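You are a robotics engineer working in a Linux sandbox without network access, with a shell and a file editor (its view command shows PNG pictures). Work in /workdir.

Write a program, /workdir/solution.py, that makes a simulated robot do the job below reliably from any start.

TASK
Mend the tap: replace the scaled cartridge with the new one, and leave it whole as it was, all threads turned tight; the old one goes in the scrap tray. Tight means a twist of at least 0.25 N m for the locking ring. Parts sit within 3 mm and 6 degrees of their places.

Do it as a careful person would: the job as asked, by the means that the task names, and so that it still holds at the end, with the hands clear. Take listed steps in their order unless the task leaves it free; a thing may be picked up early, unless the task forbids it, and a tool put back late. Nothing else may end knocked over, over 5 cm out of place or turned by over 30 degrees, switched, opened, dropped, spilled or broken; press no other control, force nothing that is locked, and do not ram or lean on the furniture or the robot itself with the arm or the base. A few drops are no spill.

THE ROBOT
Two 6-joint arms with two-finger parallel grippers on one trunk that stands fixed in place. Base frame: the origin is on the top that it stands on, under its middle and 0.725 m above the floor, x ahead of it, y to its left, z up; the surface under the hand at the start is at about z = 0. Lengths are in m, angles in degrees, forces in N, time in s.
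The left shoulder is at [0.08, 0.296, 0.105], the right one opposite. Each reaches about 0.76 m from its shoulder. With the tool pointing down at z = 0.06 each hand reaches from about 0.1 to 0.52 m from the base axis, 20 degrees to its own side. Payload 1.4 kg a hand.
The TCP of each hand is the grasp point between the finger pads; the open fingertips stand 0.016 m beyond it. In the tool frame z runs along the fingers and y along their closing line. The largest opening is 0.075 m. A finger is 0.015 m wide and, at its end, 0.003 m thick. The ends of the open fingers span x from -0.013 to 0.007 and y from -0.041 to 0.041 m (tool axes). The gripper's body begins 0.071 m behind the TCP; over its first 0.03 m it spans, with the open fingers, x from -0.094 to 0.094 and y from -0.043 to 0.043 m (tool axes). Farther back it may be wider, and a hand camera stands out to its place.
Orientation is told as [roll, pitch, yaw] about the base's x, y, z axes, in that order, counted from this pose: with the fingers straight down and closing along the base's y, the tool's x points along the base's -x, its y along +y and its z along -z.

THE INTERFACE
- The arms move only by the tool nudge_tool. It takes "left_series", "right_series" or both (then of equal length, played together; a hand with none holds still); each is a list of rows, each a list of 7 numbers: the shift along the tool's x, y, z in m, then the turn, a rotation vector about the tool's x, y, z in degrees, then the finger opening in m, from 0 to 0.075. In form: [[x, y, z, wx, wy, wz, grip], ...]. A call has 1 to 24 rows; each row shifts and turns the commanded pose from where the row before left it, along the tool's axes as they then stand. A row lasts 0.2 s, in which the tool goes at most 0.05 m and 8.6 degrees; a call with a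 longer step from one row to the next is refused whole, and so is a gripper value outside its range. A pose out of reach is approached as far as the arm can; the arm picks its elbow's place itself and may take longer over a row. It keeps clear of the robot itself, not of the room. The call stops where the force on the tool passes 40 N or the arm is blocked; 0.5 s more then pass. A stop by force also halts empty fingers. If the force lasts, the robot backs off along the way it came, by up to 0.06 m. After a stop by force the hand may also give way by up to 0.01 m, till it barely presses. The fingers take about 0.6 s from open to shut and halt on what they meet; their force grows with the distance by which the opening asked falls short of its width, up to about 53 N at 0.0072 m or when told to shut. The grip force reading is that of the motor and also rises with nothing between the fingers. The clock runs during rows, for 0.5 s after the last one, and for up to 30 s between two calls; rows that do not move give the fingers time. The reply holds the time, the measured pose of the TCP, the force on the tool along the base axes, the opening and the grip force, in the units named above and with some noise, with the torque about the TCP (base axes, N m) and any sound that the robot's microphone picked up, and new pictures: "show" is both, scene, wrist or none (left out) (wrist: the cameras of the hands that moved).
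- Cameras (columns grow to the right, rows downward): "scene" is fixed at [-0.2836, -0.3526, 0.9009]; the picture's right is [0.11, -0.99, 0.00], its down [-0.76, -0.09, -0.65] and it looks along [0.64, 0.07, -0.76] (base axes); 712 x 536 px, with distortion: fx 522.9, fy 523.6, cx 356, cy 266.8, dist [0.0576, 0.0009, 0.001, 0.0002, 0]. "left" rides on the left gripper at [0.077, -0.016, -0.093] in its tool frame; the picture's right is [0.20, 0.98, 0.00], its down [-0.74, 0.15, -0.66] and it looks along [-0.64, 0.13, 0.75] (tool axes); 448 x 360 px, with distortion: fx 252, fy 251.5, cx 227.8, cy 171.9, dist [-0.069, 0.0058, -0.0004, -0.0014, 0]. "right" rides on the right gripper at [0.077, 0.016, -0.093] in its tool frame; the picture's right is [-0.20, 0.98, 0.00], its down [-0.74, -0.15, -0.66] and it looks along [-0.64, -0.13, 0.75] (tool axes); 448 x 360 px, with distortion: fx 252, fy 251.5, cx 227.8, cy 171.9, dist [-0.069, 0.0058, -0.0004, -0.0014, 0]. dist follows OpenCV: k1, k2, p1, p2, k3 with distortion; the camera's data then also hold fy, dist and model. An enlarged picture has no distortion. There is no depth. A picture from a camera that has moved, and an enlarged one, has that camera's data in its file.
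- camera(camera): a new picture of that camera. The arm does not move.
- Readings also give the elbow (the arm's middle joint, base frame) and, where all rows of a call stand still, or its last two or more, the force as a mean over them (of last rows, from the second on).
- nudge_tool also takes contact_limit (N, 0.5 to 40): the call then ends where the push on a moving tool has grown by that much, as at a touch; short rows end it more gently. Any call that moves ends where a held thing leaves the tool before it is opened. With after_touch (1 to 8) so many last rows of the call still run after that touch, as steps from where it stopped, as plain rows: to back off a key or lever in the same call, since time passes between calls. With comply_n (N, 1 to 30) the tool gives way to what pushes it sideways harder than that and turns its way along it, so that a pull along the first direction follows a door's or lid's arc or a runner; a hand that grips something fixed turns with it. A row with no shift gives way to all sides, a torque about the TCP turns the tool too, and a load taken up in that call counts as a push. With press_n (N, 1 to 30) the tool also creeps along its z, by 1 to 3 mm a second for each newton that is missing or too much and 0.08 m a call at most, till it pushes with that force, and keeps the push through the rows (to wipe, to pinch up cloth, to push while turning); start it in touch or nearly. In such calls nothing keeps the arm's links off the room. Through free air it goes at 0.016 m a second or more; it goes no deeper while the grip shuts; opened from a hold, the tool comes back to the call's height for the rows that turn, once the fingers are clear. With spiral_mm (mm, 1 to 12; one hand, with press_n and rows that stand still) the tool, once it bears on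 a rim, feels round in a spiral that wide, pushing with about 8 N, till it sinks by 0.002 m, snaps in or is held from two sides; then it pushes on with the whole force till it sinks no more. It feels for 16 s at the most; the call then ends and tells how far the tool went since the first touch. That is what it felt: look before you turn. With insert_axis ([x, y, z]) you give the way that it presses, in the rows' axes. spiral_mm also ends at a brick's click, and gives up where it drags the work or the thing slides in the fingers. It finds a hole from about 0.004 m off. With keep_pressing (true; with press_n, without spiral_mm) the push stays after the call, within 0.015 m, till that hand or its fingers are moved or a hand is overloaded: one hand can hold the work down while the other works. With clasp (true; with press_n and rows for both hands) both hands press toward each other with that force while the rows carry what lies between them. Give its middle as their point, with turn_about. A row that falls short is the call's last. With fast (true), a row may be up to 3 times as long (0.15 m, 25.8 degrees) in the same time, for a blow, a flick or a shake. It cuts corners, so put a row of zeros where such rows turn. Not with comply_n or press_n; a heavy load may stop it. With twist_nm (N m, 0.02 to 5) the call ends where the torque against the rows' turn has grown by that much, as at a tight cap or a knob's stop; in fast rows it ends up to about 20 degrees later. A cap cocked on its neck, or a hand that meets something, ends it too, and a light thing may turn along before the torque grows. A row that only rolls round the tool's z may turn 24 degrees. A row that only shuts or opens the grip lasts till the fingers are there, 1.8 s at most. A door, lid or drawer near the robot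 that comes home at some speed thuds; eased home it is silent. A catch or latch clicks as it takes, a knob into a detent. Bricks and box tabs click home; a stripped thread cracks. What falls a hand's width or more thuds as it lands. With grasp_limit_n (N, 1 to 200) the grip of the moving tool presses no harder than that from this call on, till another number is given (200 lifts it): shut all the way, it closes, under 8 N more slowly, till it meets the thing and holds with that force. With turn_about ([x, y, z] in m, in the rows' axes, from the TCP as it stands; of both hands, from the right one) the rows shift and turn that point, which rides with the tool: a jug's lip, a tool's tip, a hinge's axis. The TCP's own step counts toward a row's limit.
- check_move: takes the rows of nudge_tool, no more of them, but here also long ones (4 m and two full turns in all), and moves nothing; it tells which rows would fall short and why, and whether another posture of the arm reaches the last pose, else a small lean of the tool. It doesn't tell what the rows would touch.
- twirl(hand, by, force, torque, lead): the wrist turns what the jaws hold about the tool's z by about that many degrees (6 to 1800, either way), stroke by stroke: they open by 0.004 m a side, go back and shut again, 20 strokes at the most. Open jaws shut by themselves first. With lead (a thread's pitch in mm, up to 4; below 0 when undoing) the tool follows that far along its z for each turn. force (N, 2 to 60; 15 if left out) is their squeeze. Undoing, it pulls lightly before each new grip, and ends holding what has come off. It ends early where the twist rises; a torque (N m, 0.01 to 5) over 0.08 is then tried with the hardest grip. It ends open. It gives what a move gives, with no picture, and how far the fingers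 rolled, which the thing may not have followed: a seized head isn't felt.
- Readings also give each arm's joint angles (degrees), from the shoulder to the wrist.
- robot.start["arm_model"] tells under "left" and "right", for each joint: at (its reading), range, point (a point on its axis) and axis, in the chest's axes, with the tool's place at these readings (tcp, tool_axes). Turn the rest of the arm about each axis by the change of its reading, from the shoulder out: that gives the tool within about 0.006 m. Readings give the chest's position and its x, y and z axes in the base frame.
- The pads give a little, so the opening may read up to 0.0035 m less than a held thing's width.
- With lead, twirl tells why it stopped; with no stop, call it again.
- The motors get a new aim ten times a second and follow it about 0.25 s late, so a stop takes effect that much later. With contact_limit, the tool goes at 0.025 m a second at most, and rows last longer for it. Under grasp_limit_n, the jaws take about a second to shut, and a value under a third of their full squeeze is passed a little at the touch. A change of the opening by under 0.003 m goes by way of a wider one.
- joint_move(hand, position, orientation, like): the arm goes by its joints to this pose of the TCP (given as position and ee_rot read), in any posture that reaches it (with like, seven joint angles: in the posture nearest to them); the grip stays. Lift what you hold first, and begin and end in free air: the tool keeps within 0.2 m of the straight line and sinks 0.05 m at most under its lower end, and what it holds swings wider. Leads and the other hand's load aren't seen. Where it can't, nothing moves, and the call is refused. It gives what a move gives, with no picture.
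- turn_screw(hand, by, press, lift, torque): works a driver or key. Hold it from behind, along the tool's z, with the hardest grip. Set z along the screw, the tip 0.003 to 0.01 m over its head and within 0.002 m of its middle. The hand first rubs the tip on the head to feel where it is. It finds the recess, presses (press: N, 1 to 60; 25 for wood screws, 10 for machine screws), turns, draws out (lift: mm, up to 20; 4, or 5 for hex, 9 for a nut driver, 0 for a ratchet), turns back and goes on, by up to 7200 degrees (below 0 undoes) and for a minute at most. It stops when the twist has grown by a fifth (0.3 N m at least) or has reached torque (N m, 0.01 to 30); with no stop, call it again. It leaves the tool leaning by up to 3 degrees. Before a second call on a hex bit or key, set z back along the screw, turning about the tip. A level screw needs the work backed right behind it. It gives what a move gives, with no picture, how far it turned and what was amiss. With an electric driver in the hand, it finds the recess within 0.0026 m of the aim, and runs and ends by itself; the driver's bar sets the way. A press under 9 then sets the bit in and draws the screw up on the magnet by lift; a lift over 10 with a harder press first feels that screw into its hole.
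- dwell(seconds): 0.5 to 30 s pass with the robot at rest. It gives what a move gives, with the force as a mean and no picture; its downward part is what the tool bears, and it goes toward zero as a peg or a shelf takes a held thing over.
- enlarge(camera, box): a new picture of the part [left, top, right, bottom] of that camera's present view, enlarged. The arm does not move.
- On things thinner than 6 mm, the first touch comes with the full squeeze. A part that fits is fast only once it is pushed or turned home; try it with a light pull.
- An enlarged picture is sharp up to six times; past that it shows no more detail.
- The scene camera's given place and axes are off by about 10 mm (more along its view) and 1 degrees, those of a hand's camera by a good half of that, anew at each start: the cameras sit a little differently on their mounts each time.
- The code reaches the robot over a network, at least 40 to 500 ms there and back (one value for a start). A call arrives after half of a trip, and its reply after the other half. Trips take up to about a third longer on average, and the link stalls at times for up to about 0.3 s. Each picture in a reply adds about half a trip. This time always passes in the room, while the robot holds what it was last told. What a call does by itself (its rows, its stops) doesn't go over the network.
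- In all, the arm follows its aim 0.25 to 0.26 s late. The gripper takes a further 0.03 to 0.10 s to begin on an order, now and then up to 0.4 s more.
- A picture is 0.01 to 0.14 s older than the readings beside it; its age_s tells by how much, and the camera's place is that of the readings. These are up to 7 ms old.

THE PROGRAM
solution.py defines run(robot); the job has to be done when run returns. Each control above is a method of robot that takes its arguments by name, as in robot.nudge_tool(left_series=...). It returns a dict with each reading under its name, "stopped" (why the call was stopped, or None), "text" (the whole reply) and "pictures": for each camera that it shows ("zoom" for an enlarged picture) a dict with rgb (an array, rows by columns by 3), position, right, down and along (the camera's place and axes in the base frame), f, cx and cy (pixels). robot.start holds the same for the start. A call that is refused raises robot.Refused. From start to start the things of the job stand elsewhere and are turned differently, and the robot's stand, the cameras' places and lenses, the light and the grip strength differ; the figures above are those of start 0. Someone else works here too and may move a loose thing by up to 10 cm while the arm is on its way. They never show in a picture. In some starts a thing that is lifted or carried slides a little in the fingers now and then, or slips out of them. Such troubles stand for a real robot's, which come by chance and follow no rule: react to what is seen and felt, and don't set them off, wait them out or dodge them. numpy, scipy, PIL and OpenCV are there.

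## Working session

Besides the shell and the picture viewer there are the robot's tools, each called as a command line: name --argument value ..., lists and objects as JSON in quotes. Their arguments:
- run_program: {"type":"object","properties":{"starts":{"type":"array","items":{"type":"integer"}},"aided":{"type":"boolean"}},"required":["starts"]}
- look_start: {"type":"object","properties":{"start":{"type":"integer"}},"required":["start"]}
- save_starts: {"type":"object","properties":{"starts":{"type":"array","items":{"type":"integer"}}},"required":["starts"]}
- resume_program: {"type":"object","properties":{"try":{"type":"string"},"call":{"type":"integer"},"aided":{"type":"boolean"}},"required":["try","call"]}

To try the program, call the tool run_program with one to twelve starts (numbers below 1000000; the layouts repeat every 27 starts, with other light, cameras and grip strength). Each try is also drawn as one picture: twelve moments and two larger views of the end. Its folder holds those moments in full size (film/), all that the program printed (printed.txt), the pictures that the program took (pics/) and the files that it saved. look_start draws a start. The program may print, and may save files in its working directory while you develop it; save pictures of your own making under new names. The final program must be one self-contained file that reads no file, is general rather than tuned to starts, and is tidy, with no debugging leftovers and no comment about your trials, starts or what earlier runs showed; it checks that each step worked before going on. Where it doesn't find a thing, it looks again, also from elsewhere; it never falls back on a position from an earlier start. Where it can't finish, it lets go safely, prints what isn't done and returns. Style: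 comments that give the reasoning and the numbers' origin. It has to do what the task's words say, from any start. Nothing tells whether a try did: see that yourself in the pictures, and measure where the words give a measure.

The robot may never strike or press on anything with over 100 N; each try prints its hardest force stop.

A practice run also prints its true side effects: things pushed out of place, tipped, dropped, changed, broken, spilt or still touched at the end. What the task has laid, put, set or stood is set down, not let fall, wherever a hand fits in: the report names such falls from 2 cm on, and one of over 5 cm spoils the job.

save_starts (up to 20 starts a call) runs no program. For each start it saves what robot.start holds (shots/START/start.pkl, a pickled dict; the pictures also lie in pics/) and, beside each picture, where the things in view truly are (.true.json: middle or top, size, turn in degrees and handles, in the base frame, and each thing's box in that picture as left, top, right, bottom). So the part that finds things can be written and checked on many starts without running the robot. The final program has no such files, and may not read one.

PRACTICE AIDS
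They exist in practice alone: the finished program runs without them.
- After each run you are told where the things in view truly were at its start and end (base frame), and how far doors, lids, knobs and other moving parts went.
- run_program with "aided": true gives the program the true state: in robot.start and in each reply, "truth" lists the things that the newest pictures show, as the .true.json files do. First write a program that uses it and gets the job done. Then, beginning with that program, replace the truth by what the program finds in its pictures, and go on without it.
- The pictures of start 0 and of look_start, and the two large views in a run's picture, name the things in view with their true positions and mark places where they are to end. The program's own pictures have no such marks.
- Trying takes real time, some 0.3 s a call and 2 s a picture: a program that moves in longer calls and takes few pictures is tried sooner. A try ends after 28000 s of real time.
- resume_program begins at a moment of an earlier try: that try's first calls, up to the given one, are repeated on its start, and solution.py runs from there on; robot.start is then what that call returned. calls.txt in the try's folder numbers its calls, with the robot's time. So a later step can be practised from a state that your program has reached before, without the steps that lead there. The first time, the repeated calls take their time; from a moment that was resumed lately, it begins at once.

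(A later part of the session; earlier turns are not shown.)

View /workdir/pics/sheet0.png

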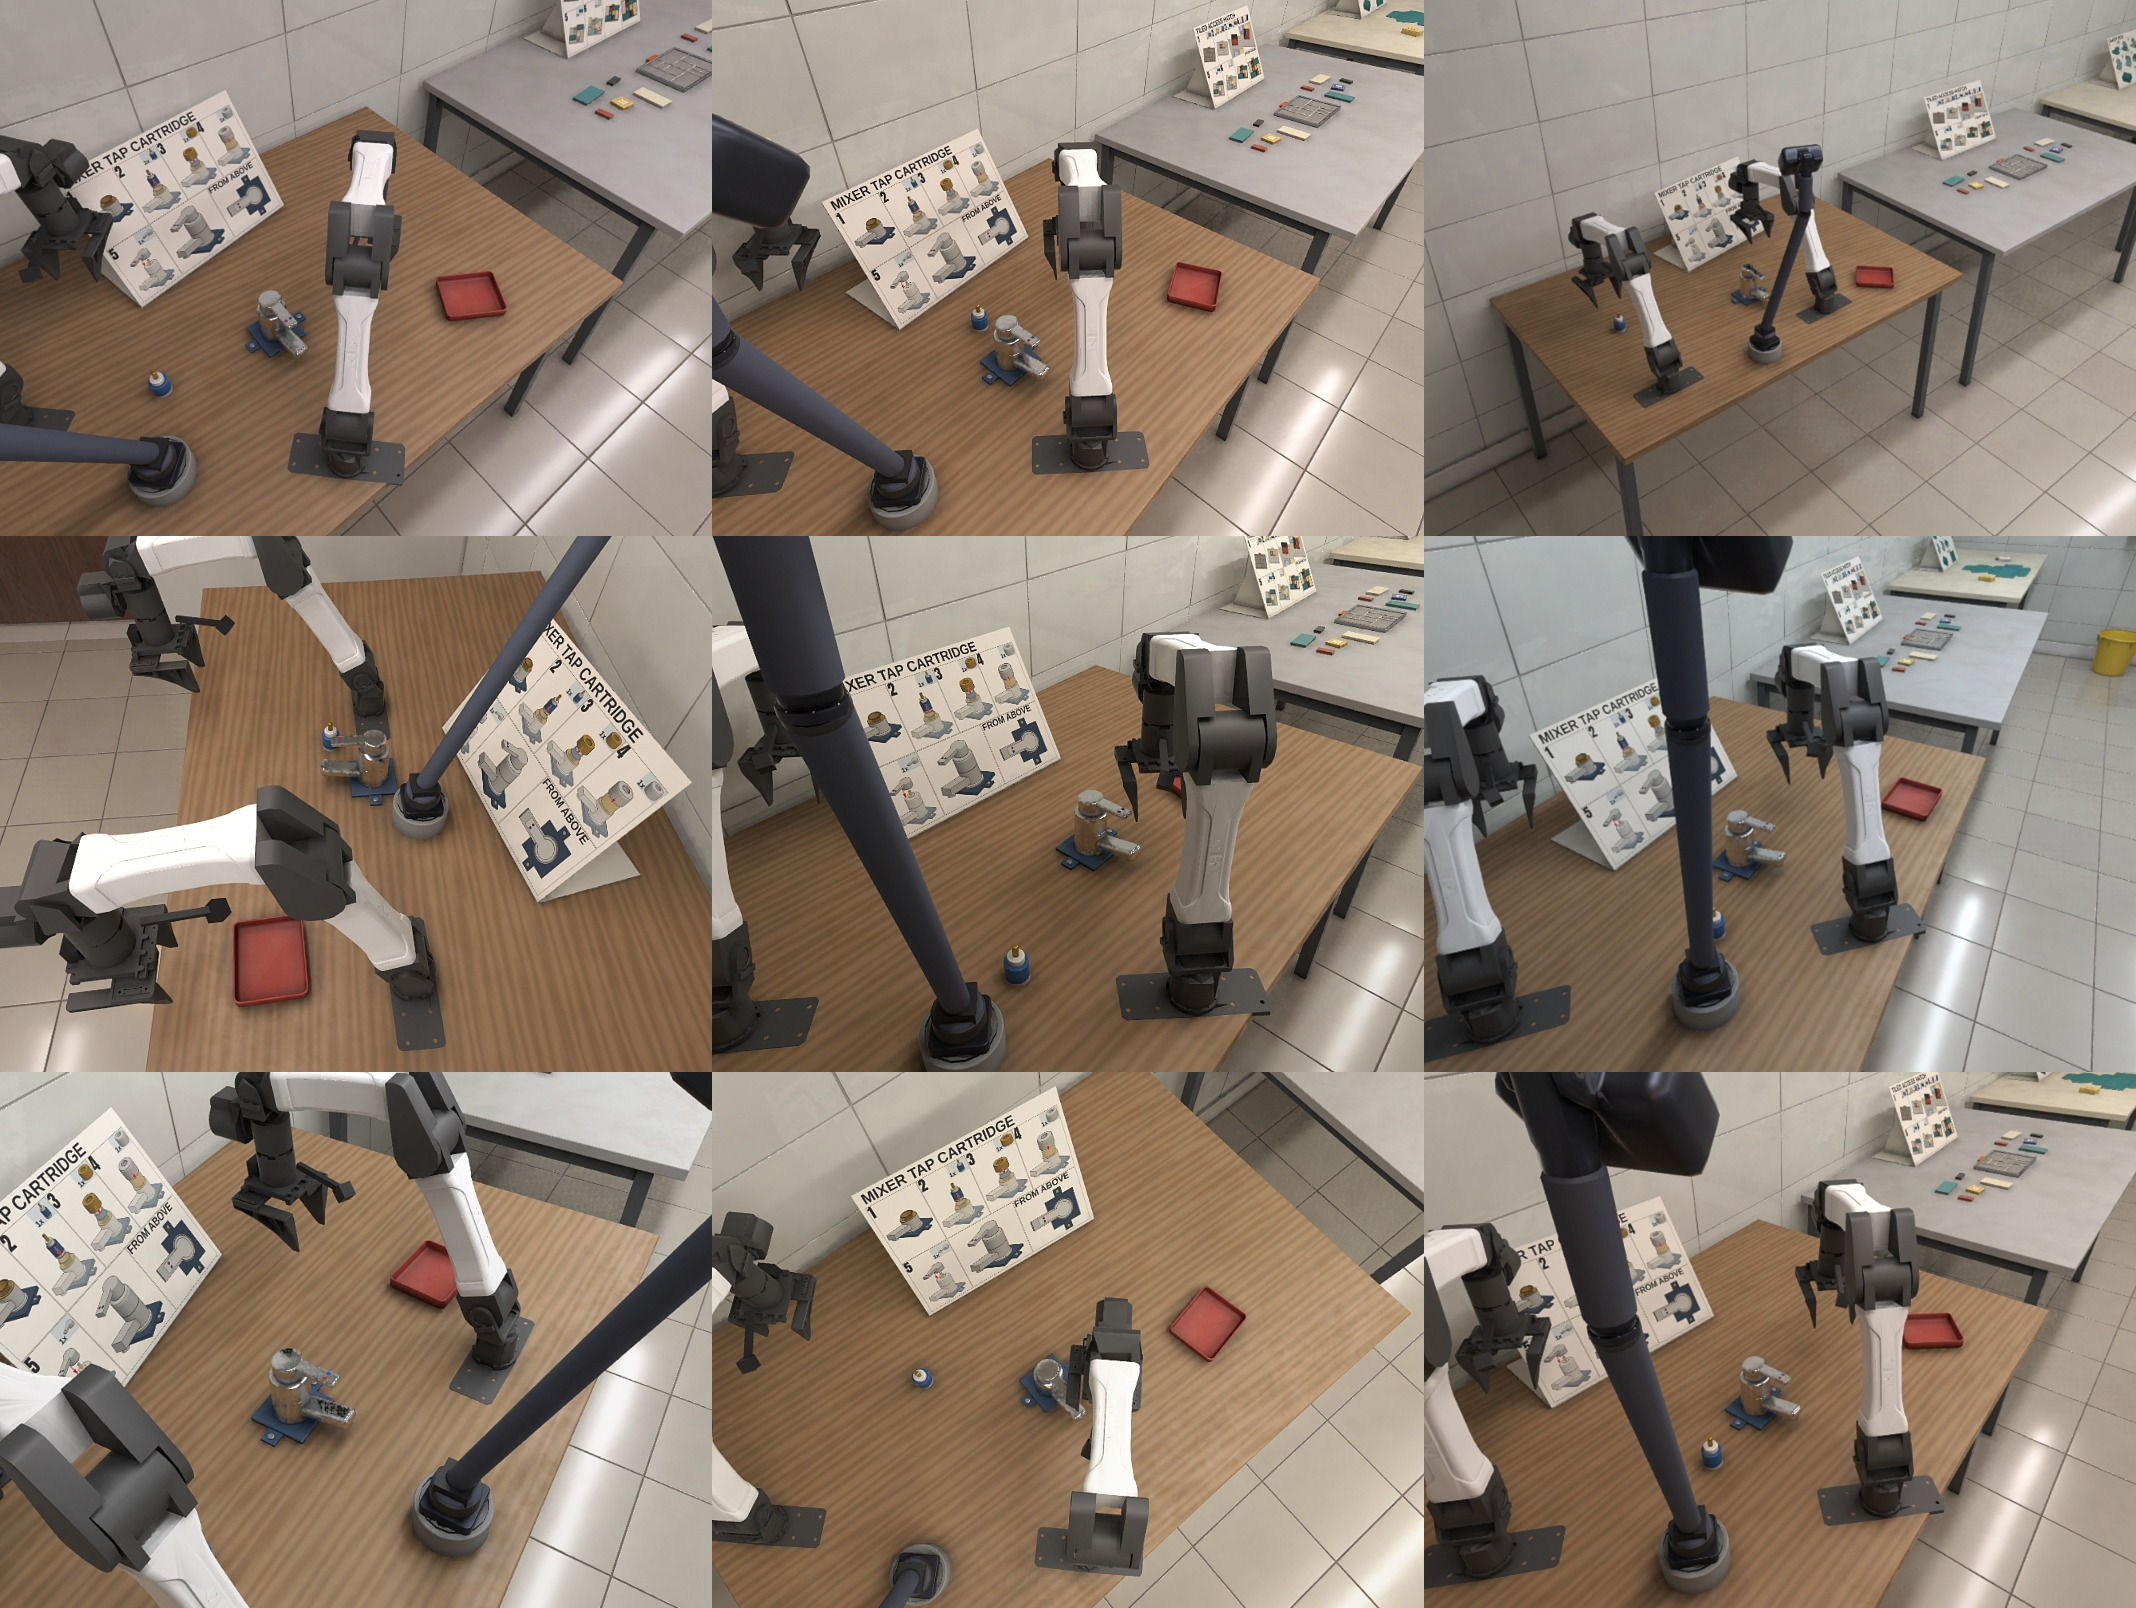

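View /workdir/pics/sheet1.png

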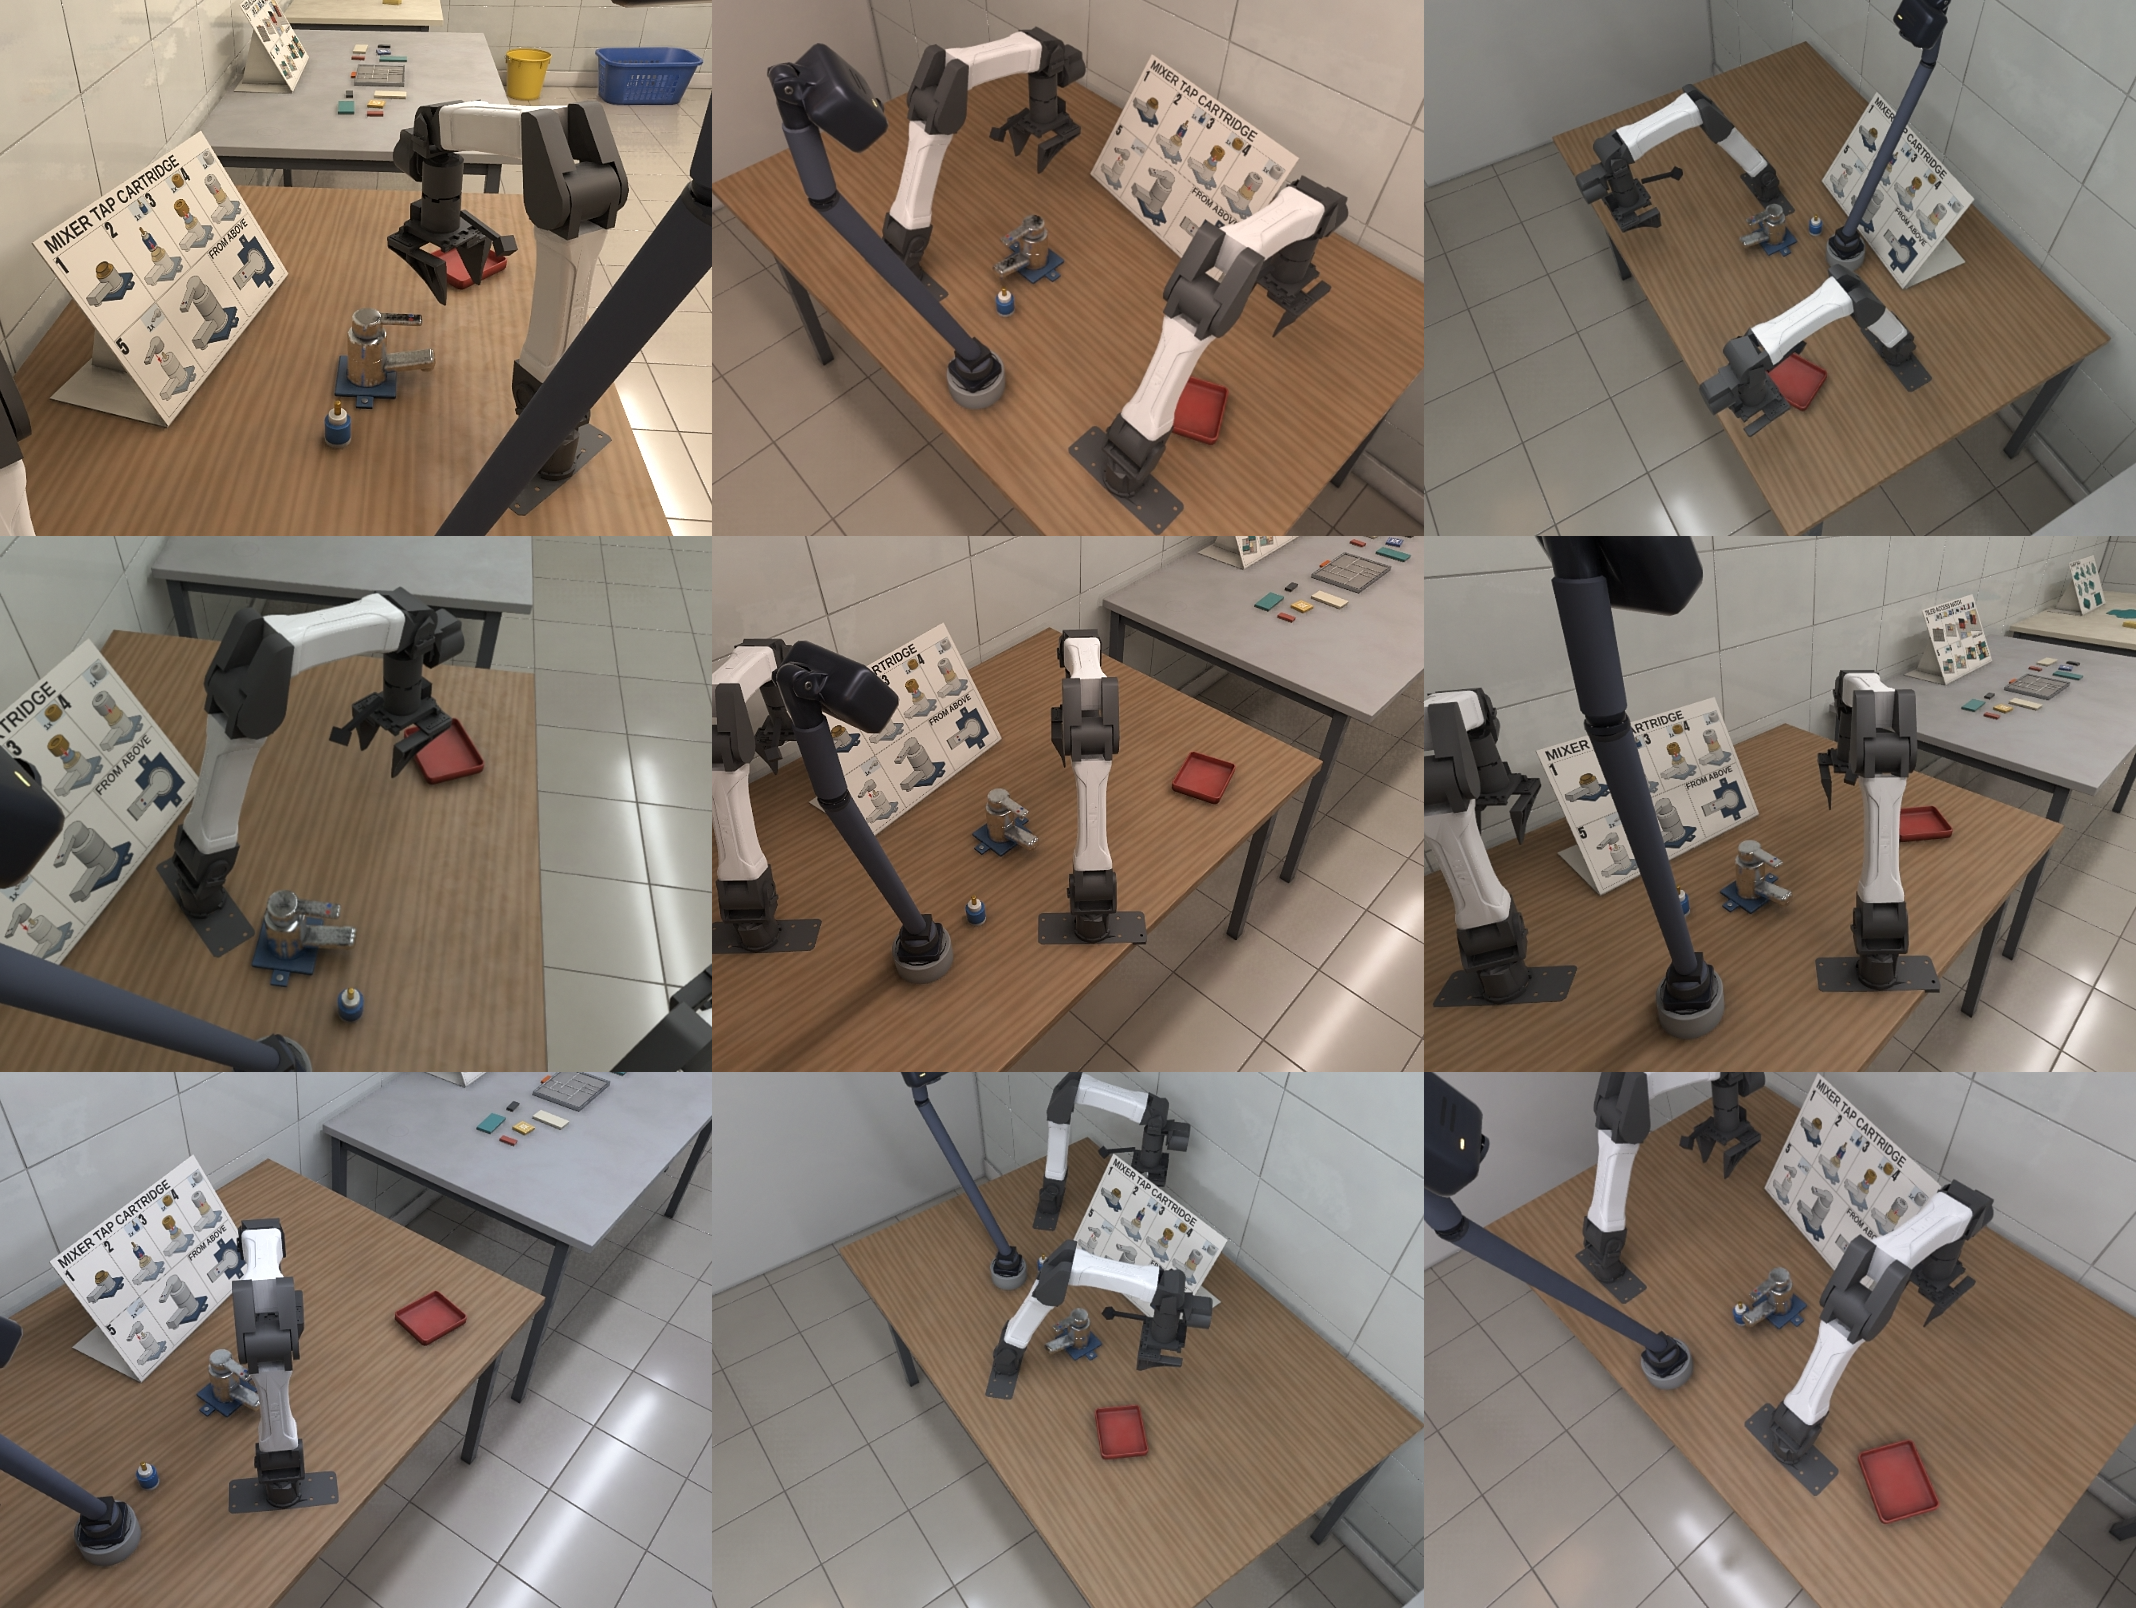

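View /workdir/pics/sheet2.png

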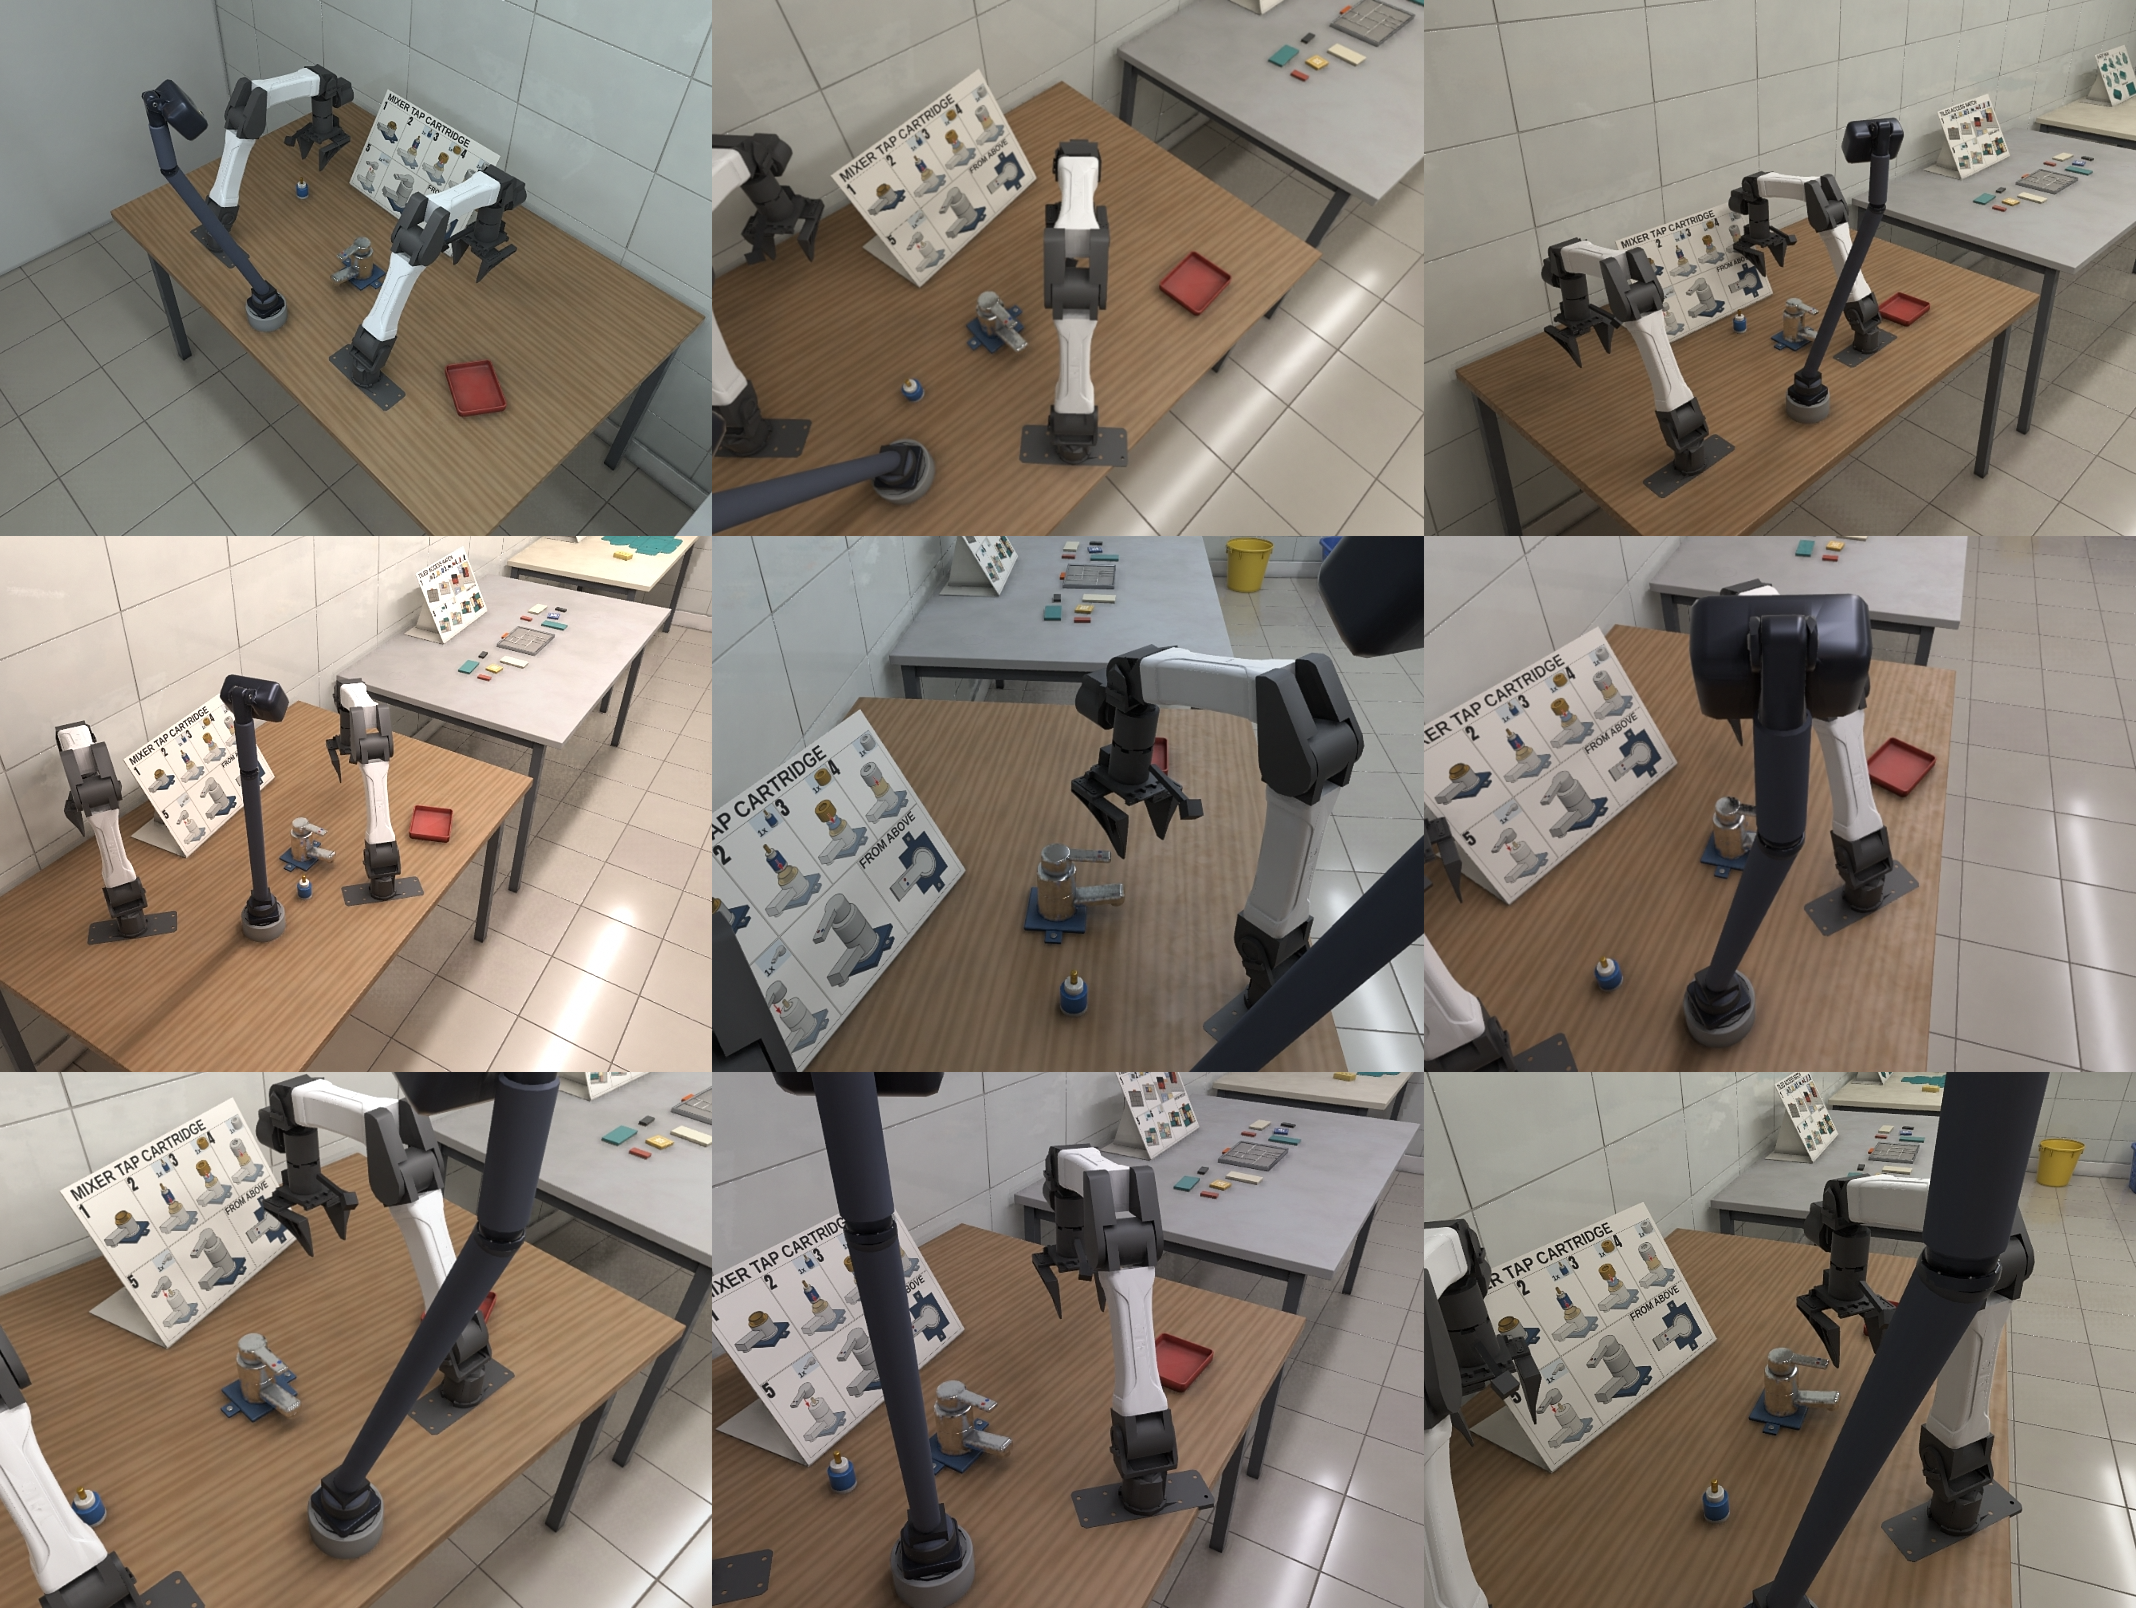

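```bash
cd /workdir; python3 - <<'E'
import json
for i in range(27):
    t=json.load(open(f'/workdir/shots/{i}/pics/000_scene.true.json'))['things']
    d={}
    for c in ('scene','left','right'):
        for x in json.load(open(f'/workdir/shots/{i}/pics/000_{c}.true.json'))['things']:
            if 'centre' in x: d[x['name']]=(x['centre'][:2],x['yaw'])
    print(i, ' '.join(f"{k.split()[-1][:4]}={d.get(k)}" for k in ('cover dome','new cartridge','scrap tray','leaflet')))
E
cat > solution.py <<'E'
import numpy as np
from PIL import Image
def run(robot):
    for n,b in dict(l1=[30,130,170,290],l2=[130,130,290,290],l3=[90,250,290,430],tap=[330,300,445,415],cart=[305,390,370,455]).items():
        r=robot.enlarge(camera='scene',box=b)
        print(n,r['text'][:100],r['pictures']['zoom']['rgb'].shape,{k:v for k,v in r['pictures']['zoom'].items() if k!='rgb'})
E
```

```text
0 dome=([0.301, -0.124], -45.0) cart=([0.151, 0.062], -75.0) tray=([0.433, -0.524], -76.0) leaf=([0.557, 0.132], -34.0)
1 dome=([0.265, -0.159], -45.0) cart=([0.366, -0.091], 138.0) tray=([0.46, -0.586], -23.0) leaf=([0.584, 0.014], -41.0)
2 dome=([0.275, -0.15], -90.0) cart=([0.382, 0.277], -86.0) tray=([0.076, -0.554], -135.0) leaf=([0.654, -0.263], -80.0)
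3 dome=([0.075, -0.1], 90.0) cart=([0.15, -0.194], -129.0) tray=([0.274, 0.252], 93.0) leaf=None
4 dome=([0.371, -0.194], -45.0) cart=([0.103, -0.064], 162.0) tray=([0.553, -0.442], -63.0) leaf=([0.614, 0.06], -49.0)
5 dome=([0.301, -0.124], -45.0) cart=([0.125, -0.036], 24.0) tray=([0.387, -0.565], -48.0) leaf=([0.552, 0.031], -49.0)
6 dome=([0.275, -0.05], -90.0) cart=None tray=([0.219, -0.418], -95.0) leaf=([0.637, -0.059], -79.0)
7 dome=([0.371, -0.194], -45.0) cart=([0.355, 0.06], -76.0) tray=([0.525, -0.513], -35.0) leaf=([0.699, -0.034], -52.0)
8 dome=([0.301, -0.124], -45.0) cart=([0.178, -0.032], 139.0) tray=([0.473, -0.542], -96.0) leaf=([0.567, 0.166], -51.0)
9 dome=([0.336, -0.23], -45.0) cart=([0.267, -0.116], -36.0) tray=([0.456, -0.585], -92.0) leaf=([0.626, -0.086], -59.0)
10 dome=([0.275, 0.15], -90.0) cart=([0.148, 0.094], -110.0) tray=([0.229, -0.287], -64.0) leaf=([0.614, 0.039], -100.0)
11 dome=([0.125, -0.15], 90.0) cart=([0.019, -0.114], 5.0) tray=([0.308, 0.235], 117.0) leaf=None
12 dome=([0.124, 0.159], 45.0) cart=([0.137, 0.023], -75.0) tray=([0.561, 0.315], 72.0) leaf=None
13 dome=([0.301, -0.124], -45.0) cart=([0.085, -0.085], -166.0) tray=([0.458, -0.574], -29.0) leaf=([0.513, 0.096], -38.0)
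14 dome=([0.265, -0.088], -45.0) cart=([0.214, 0.045], -168.0) tray=([0.483, -0.479], -83.0) leaf=([0.477, 0.116], -48.0)
15 dome=([0.301, -0.194], -45.0) cart=([0.105, -0.055], -169.0) tray=([0.466, -0.649], -59.0) leaf=([0.571, -0.065], -36.0)
16 dome=([0.23, -0.194], -45.0) cart=([0.092, 0.04], 117.0) tray=([0.372, -0.45], -74.0) leaf=([0.372, 0.071], -42.0)
17 dome=([0.275, -0.05], -90.0) cart=([0.191, -0.017], -34.0) tray=([0.153, -0.484], -119.0) leaf=([0.552, 0.015], -103.0)
18 dome=([0.275, -0.05], -90.0) cart=([0.362, 0.307], 7.0) tray=([0.215, -0.495], -123.0) leaf=([0.59, 0.041], -91.0)
19 dome=([0.301, -0.124], -45.0) cart=([0.149, 0.017], -60.0) tray=([0.421, -0.56], -42.0) leaf=([0.621, 0.017], -35.0)
20 dome=([0.225, -0.2], -90.0) cart=([0.363, -0.13], -149.0) tray=([0.092, -0.515], -87.0) leaf=([0.539, -0.13], -92.0)
21 dome=([0.23, -0.124], -45.0) cart=([0.083, -0.108], 66.0) tray=([0.282, -0.492], -22.0) leaf=([0.505, 0.116], -39.0)
22 dome=([0.371, -0.194], -45.0) cart=([0.221, -0.098], 18.0) tray=([0.595, -0.596], -46.0) leaf=([0.525, 0.092], -63.0)
23 dome=([0.265, -0.159], -45.0) cart=([0.131, 0.118], 161.0) tray=([0.275, -0.548], -69.0) leaf=([0.522, 0.06], -65.0)
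24 dome=([0.275, -0.05], -90.0) cart=([0.238, 0.249], -137.0) tray=([0.196, -0.443], -65.0) leaf=([0.621, -0.159], -72.0)
25 dome=([0.23, -0.053], -45.0) cart=([0.187, 0.115], 177.0) tray=([0.351, -0.461], -49.0) leaf=([0.459, 0.105], -40.0)
26 dome=([0.371, -0.194], -45.0) cart=([0.213, -0.01], -130.0) tray=([0.496, -0.534], -54.0) leaf=([0.592, 0.052], -58.0)
```

run_program --starts '[9]' --aided true

```text
start 9: the program ran to its end; ended at 1 s after 5 calls; force stops 0; side effects: none; picture: runs/003_start9/film.png
truly, at the start (base frame, m): new cartridge middle [0.267, -0.116, 0.033], turned -36.0 degrees; cover dome middle [0.336, -0.23, 0.07], turned -45.0 degrees; tap handle middle [0.316, -0.25, 0.103], turned -45.0 degrees; scrap tray top [0.456, -0.585, 0.004], turned -92.0 degrees; scrap tray middle [0.456, -0.585, 0.011], turned -92.0 degrees; leaflet middle [0.626, -0.086, 0.133], turned -59.0 degrees
truly, at the end (base frame, m): new cartridge middle [0.267, -0.116, 0.033], turned -36.0 degrees; cover dome middle [0.336, -0.23, 0.07], turned -45.0 degrees; tap handle middle [0.316, -0.25, 0.103], turned -45.0 degrees; scrap tray top [0.456, -0.585, 0.004], turned -92.0 degrees; scrap tray middle [0.456, -0.585, 0.011], turned -92.0 degrees; leaflet middle [0.626, -0.086, 0.133], turned -59.0 degrees
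l1 3.39 times; it has an f, cx and cy of its own (539, 712, 3) {'position': array([-0.2736,  0.3274,  0.6932]), 'right': array([-0.6697, -0.7426,  0.    ]), 'down': array([-0.3861,  0.3481, -0.8543]), 'along': array([ 0.6344, -0.5721, -0.5198]), 'f': 2391.4, 'cx': 1196.0, 'cy': 460.6, 'age_s': 0.022}
l2 3.38 times; it has an f, cx and cy of its own (539, 712, 3) {'position': array([-0.2736,  0.3274,  0.6932]), 'right': array([-0.6697, -0.7426,  0.    ]), 'down': array([-0.3861,  0.3481, -0.8543]), 'along': array([ 0.6344, -0.5721, -0.5198]), 'f': 2384.2, 'cx': 846.6, 'cy': 460.5, 'age_s': 0.032}
l3 3.01 times; it has an f, cx and cy of its own (539, 712, 3) {'position': array([-0.2736,  0.3274,  0.6932]), 'right': array([-0.6697, -0.7426,  0.    ]), 'down': array([-0.3861,  0.3481, -0.8543]), 'along': array([ 0.6344, -0.5721, -0.5198]), 'f': 2123.7, 'cx': 852.0, 'cy': 50.4, 'age_s': 0.029}
tap 4.71 times; it has an f, cx and cy of its own (539, 712, 3) {'position': array([-0.2736,  0.3274,  0.6932]), 'right': array([-0.6697, -0.7426,  0.    ]), 'down': array([-0.3861,  0.3481, -0.8543]), 'along': array([ 0.6344, -0.5721, -0.5198]), 'f': 3323.6, 'cx': 207.8, 'cy': -155.9, 'age_s': 0.029}
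cart 8.38 times; it has an f, cx and cy of its own (539, 712, 3) {'position': array([-0.2736,  0.3274,  0.6932]), 'right': array([-0.6697, -0.7426,  0.    ]), 'down': array([-0.3861,  0.3481, -0.8543]), 'along': array([ 0.6344, -0.5721, -0.5198]), 'f': 5911.9, 'cx': 510.4, 'cy': -1027.8, 'age_s': 0.026}
```

```bash
cd /workdir; ls runs/003_start9 runs/003_start9/pics; cat runs/003_start9/calls.txt; python3 - <<'E'
import cv2,glob,numpy as np
f=sorted(glob.glob('runs/003_start9/pics/*zoom*.png'));print(f)
im=[cv2.imread(x) for x in f]
cv2.imwrite('pics/a.png',np.vstack([np.hstack(im[:2]),np.hstack([im[2],im[3]])]))
cv2.imwrite('pics/b.png',im[4])
E
```

```text
runs/003_start9:
calls.txt
film
film.png
pics
printed.txt
solution.py

runs/003_start9/pics:
000_left.json
000_left.png
000_right.json
000_right.png
000_scene.json
000_scene.png
001_zoom.json
001_zoom.png
002_zoom.json
002_zoom.png
003_zoom.json
003_zoom.png
004_zoom.json
004_zoom.png
005_zoom.json
005_zoom.png
1 0.1 s enlarge
2 0.3 s enlarge
3 0.5 s enlarge
4 0.7 s enlarge
5 1.0 s enlarge
['runs/003_start9/pics/001_zoom.png', 'runs/003_start9/pics/002_zoom.png', 'runs/003_start9/pics/003_zoom.png', 'runs/003_start9/pics/004_zoom.png', 'runs/003_start9/pics/005_zoom.png']
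```

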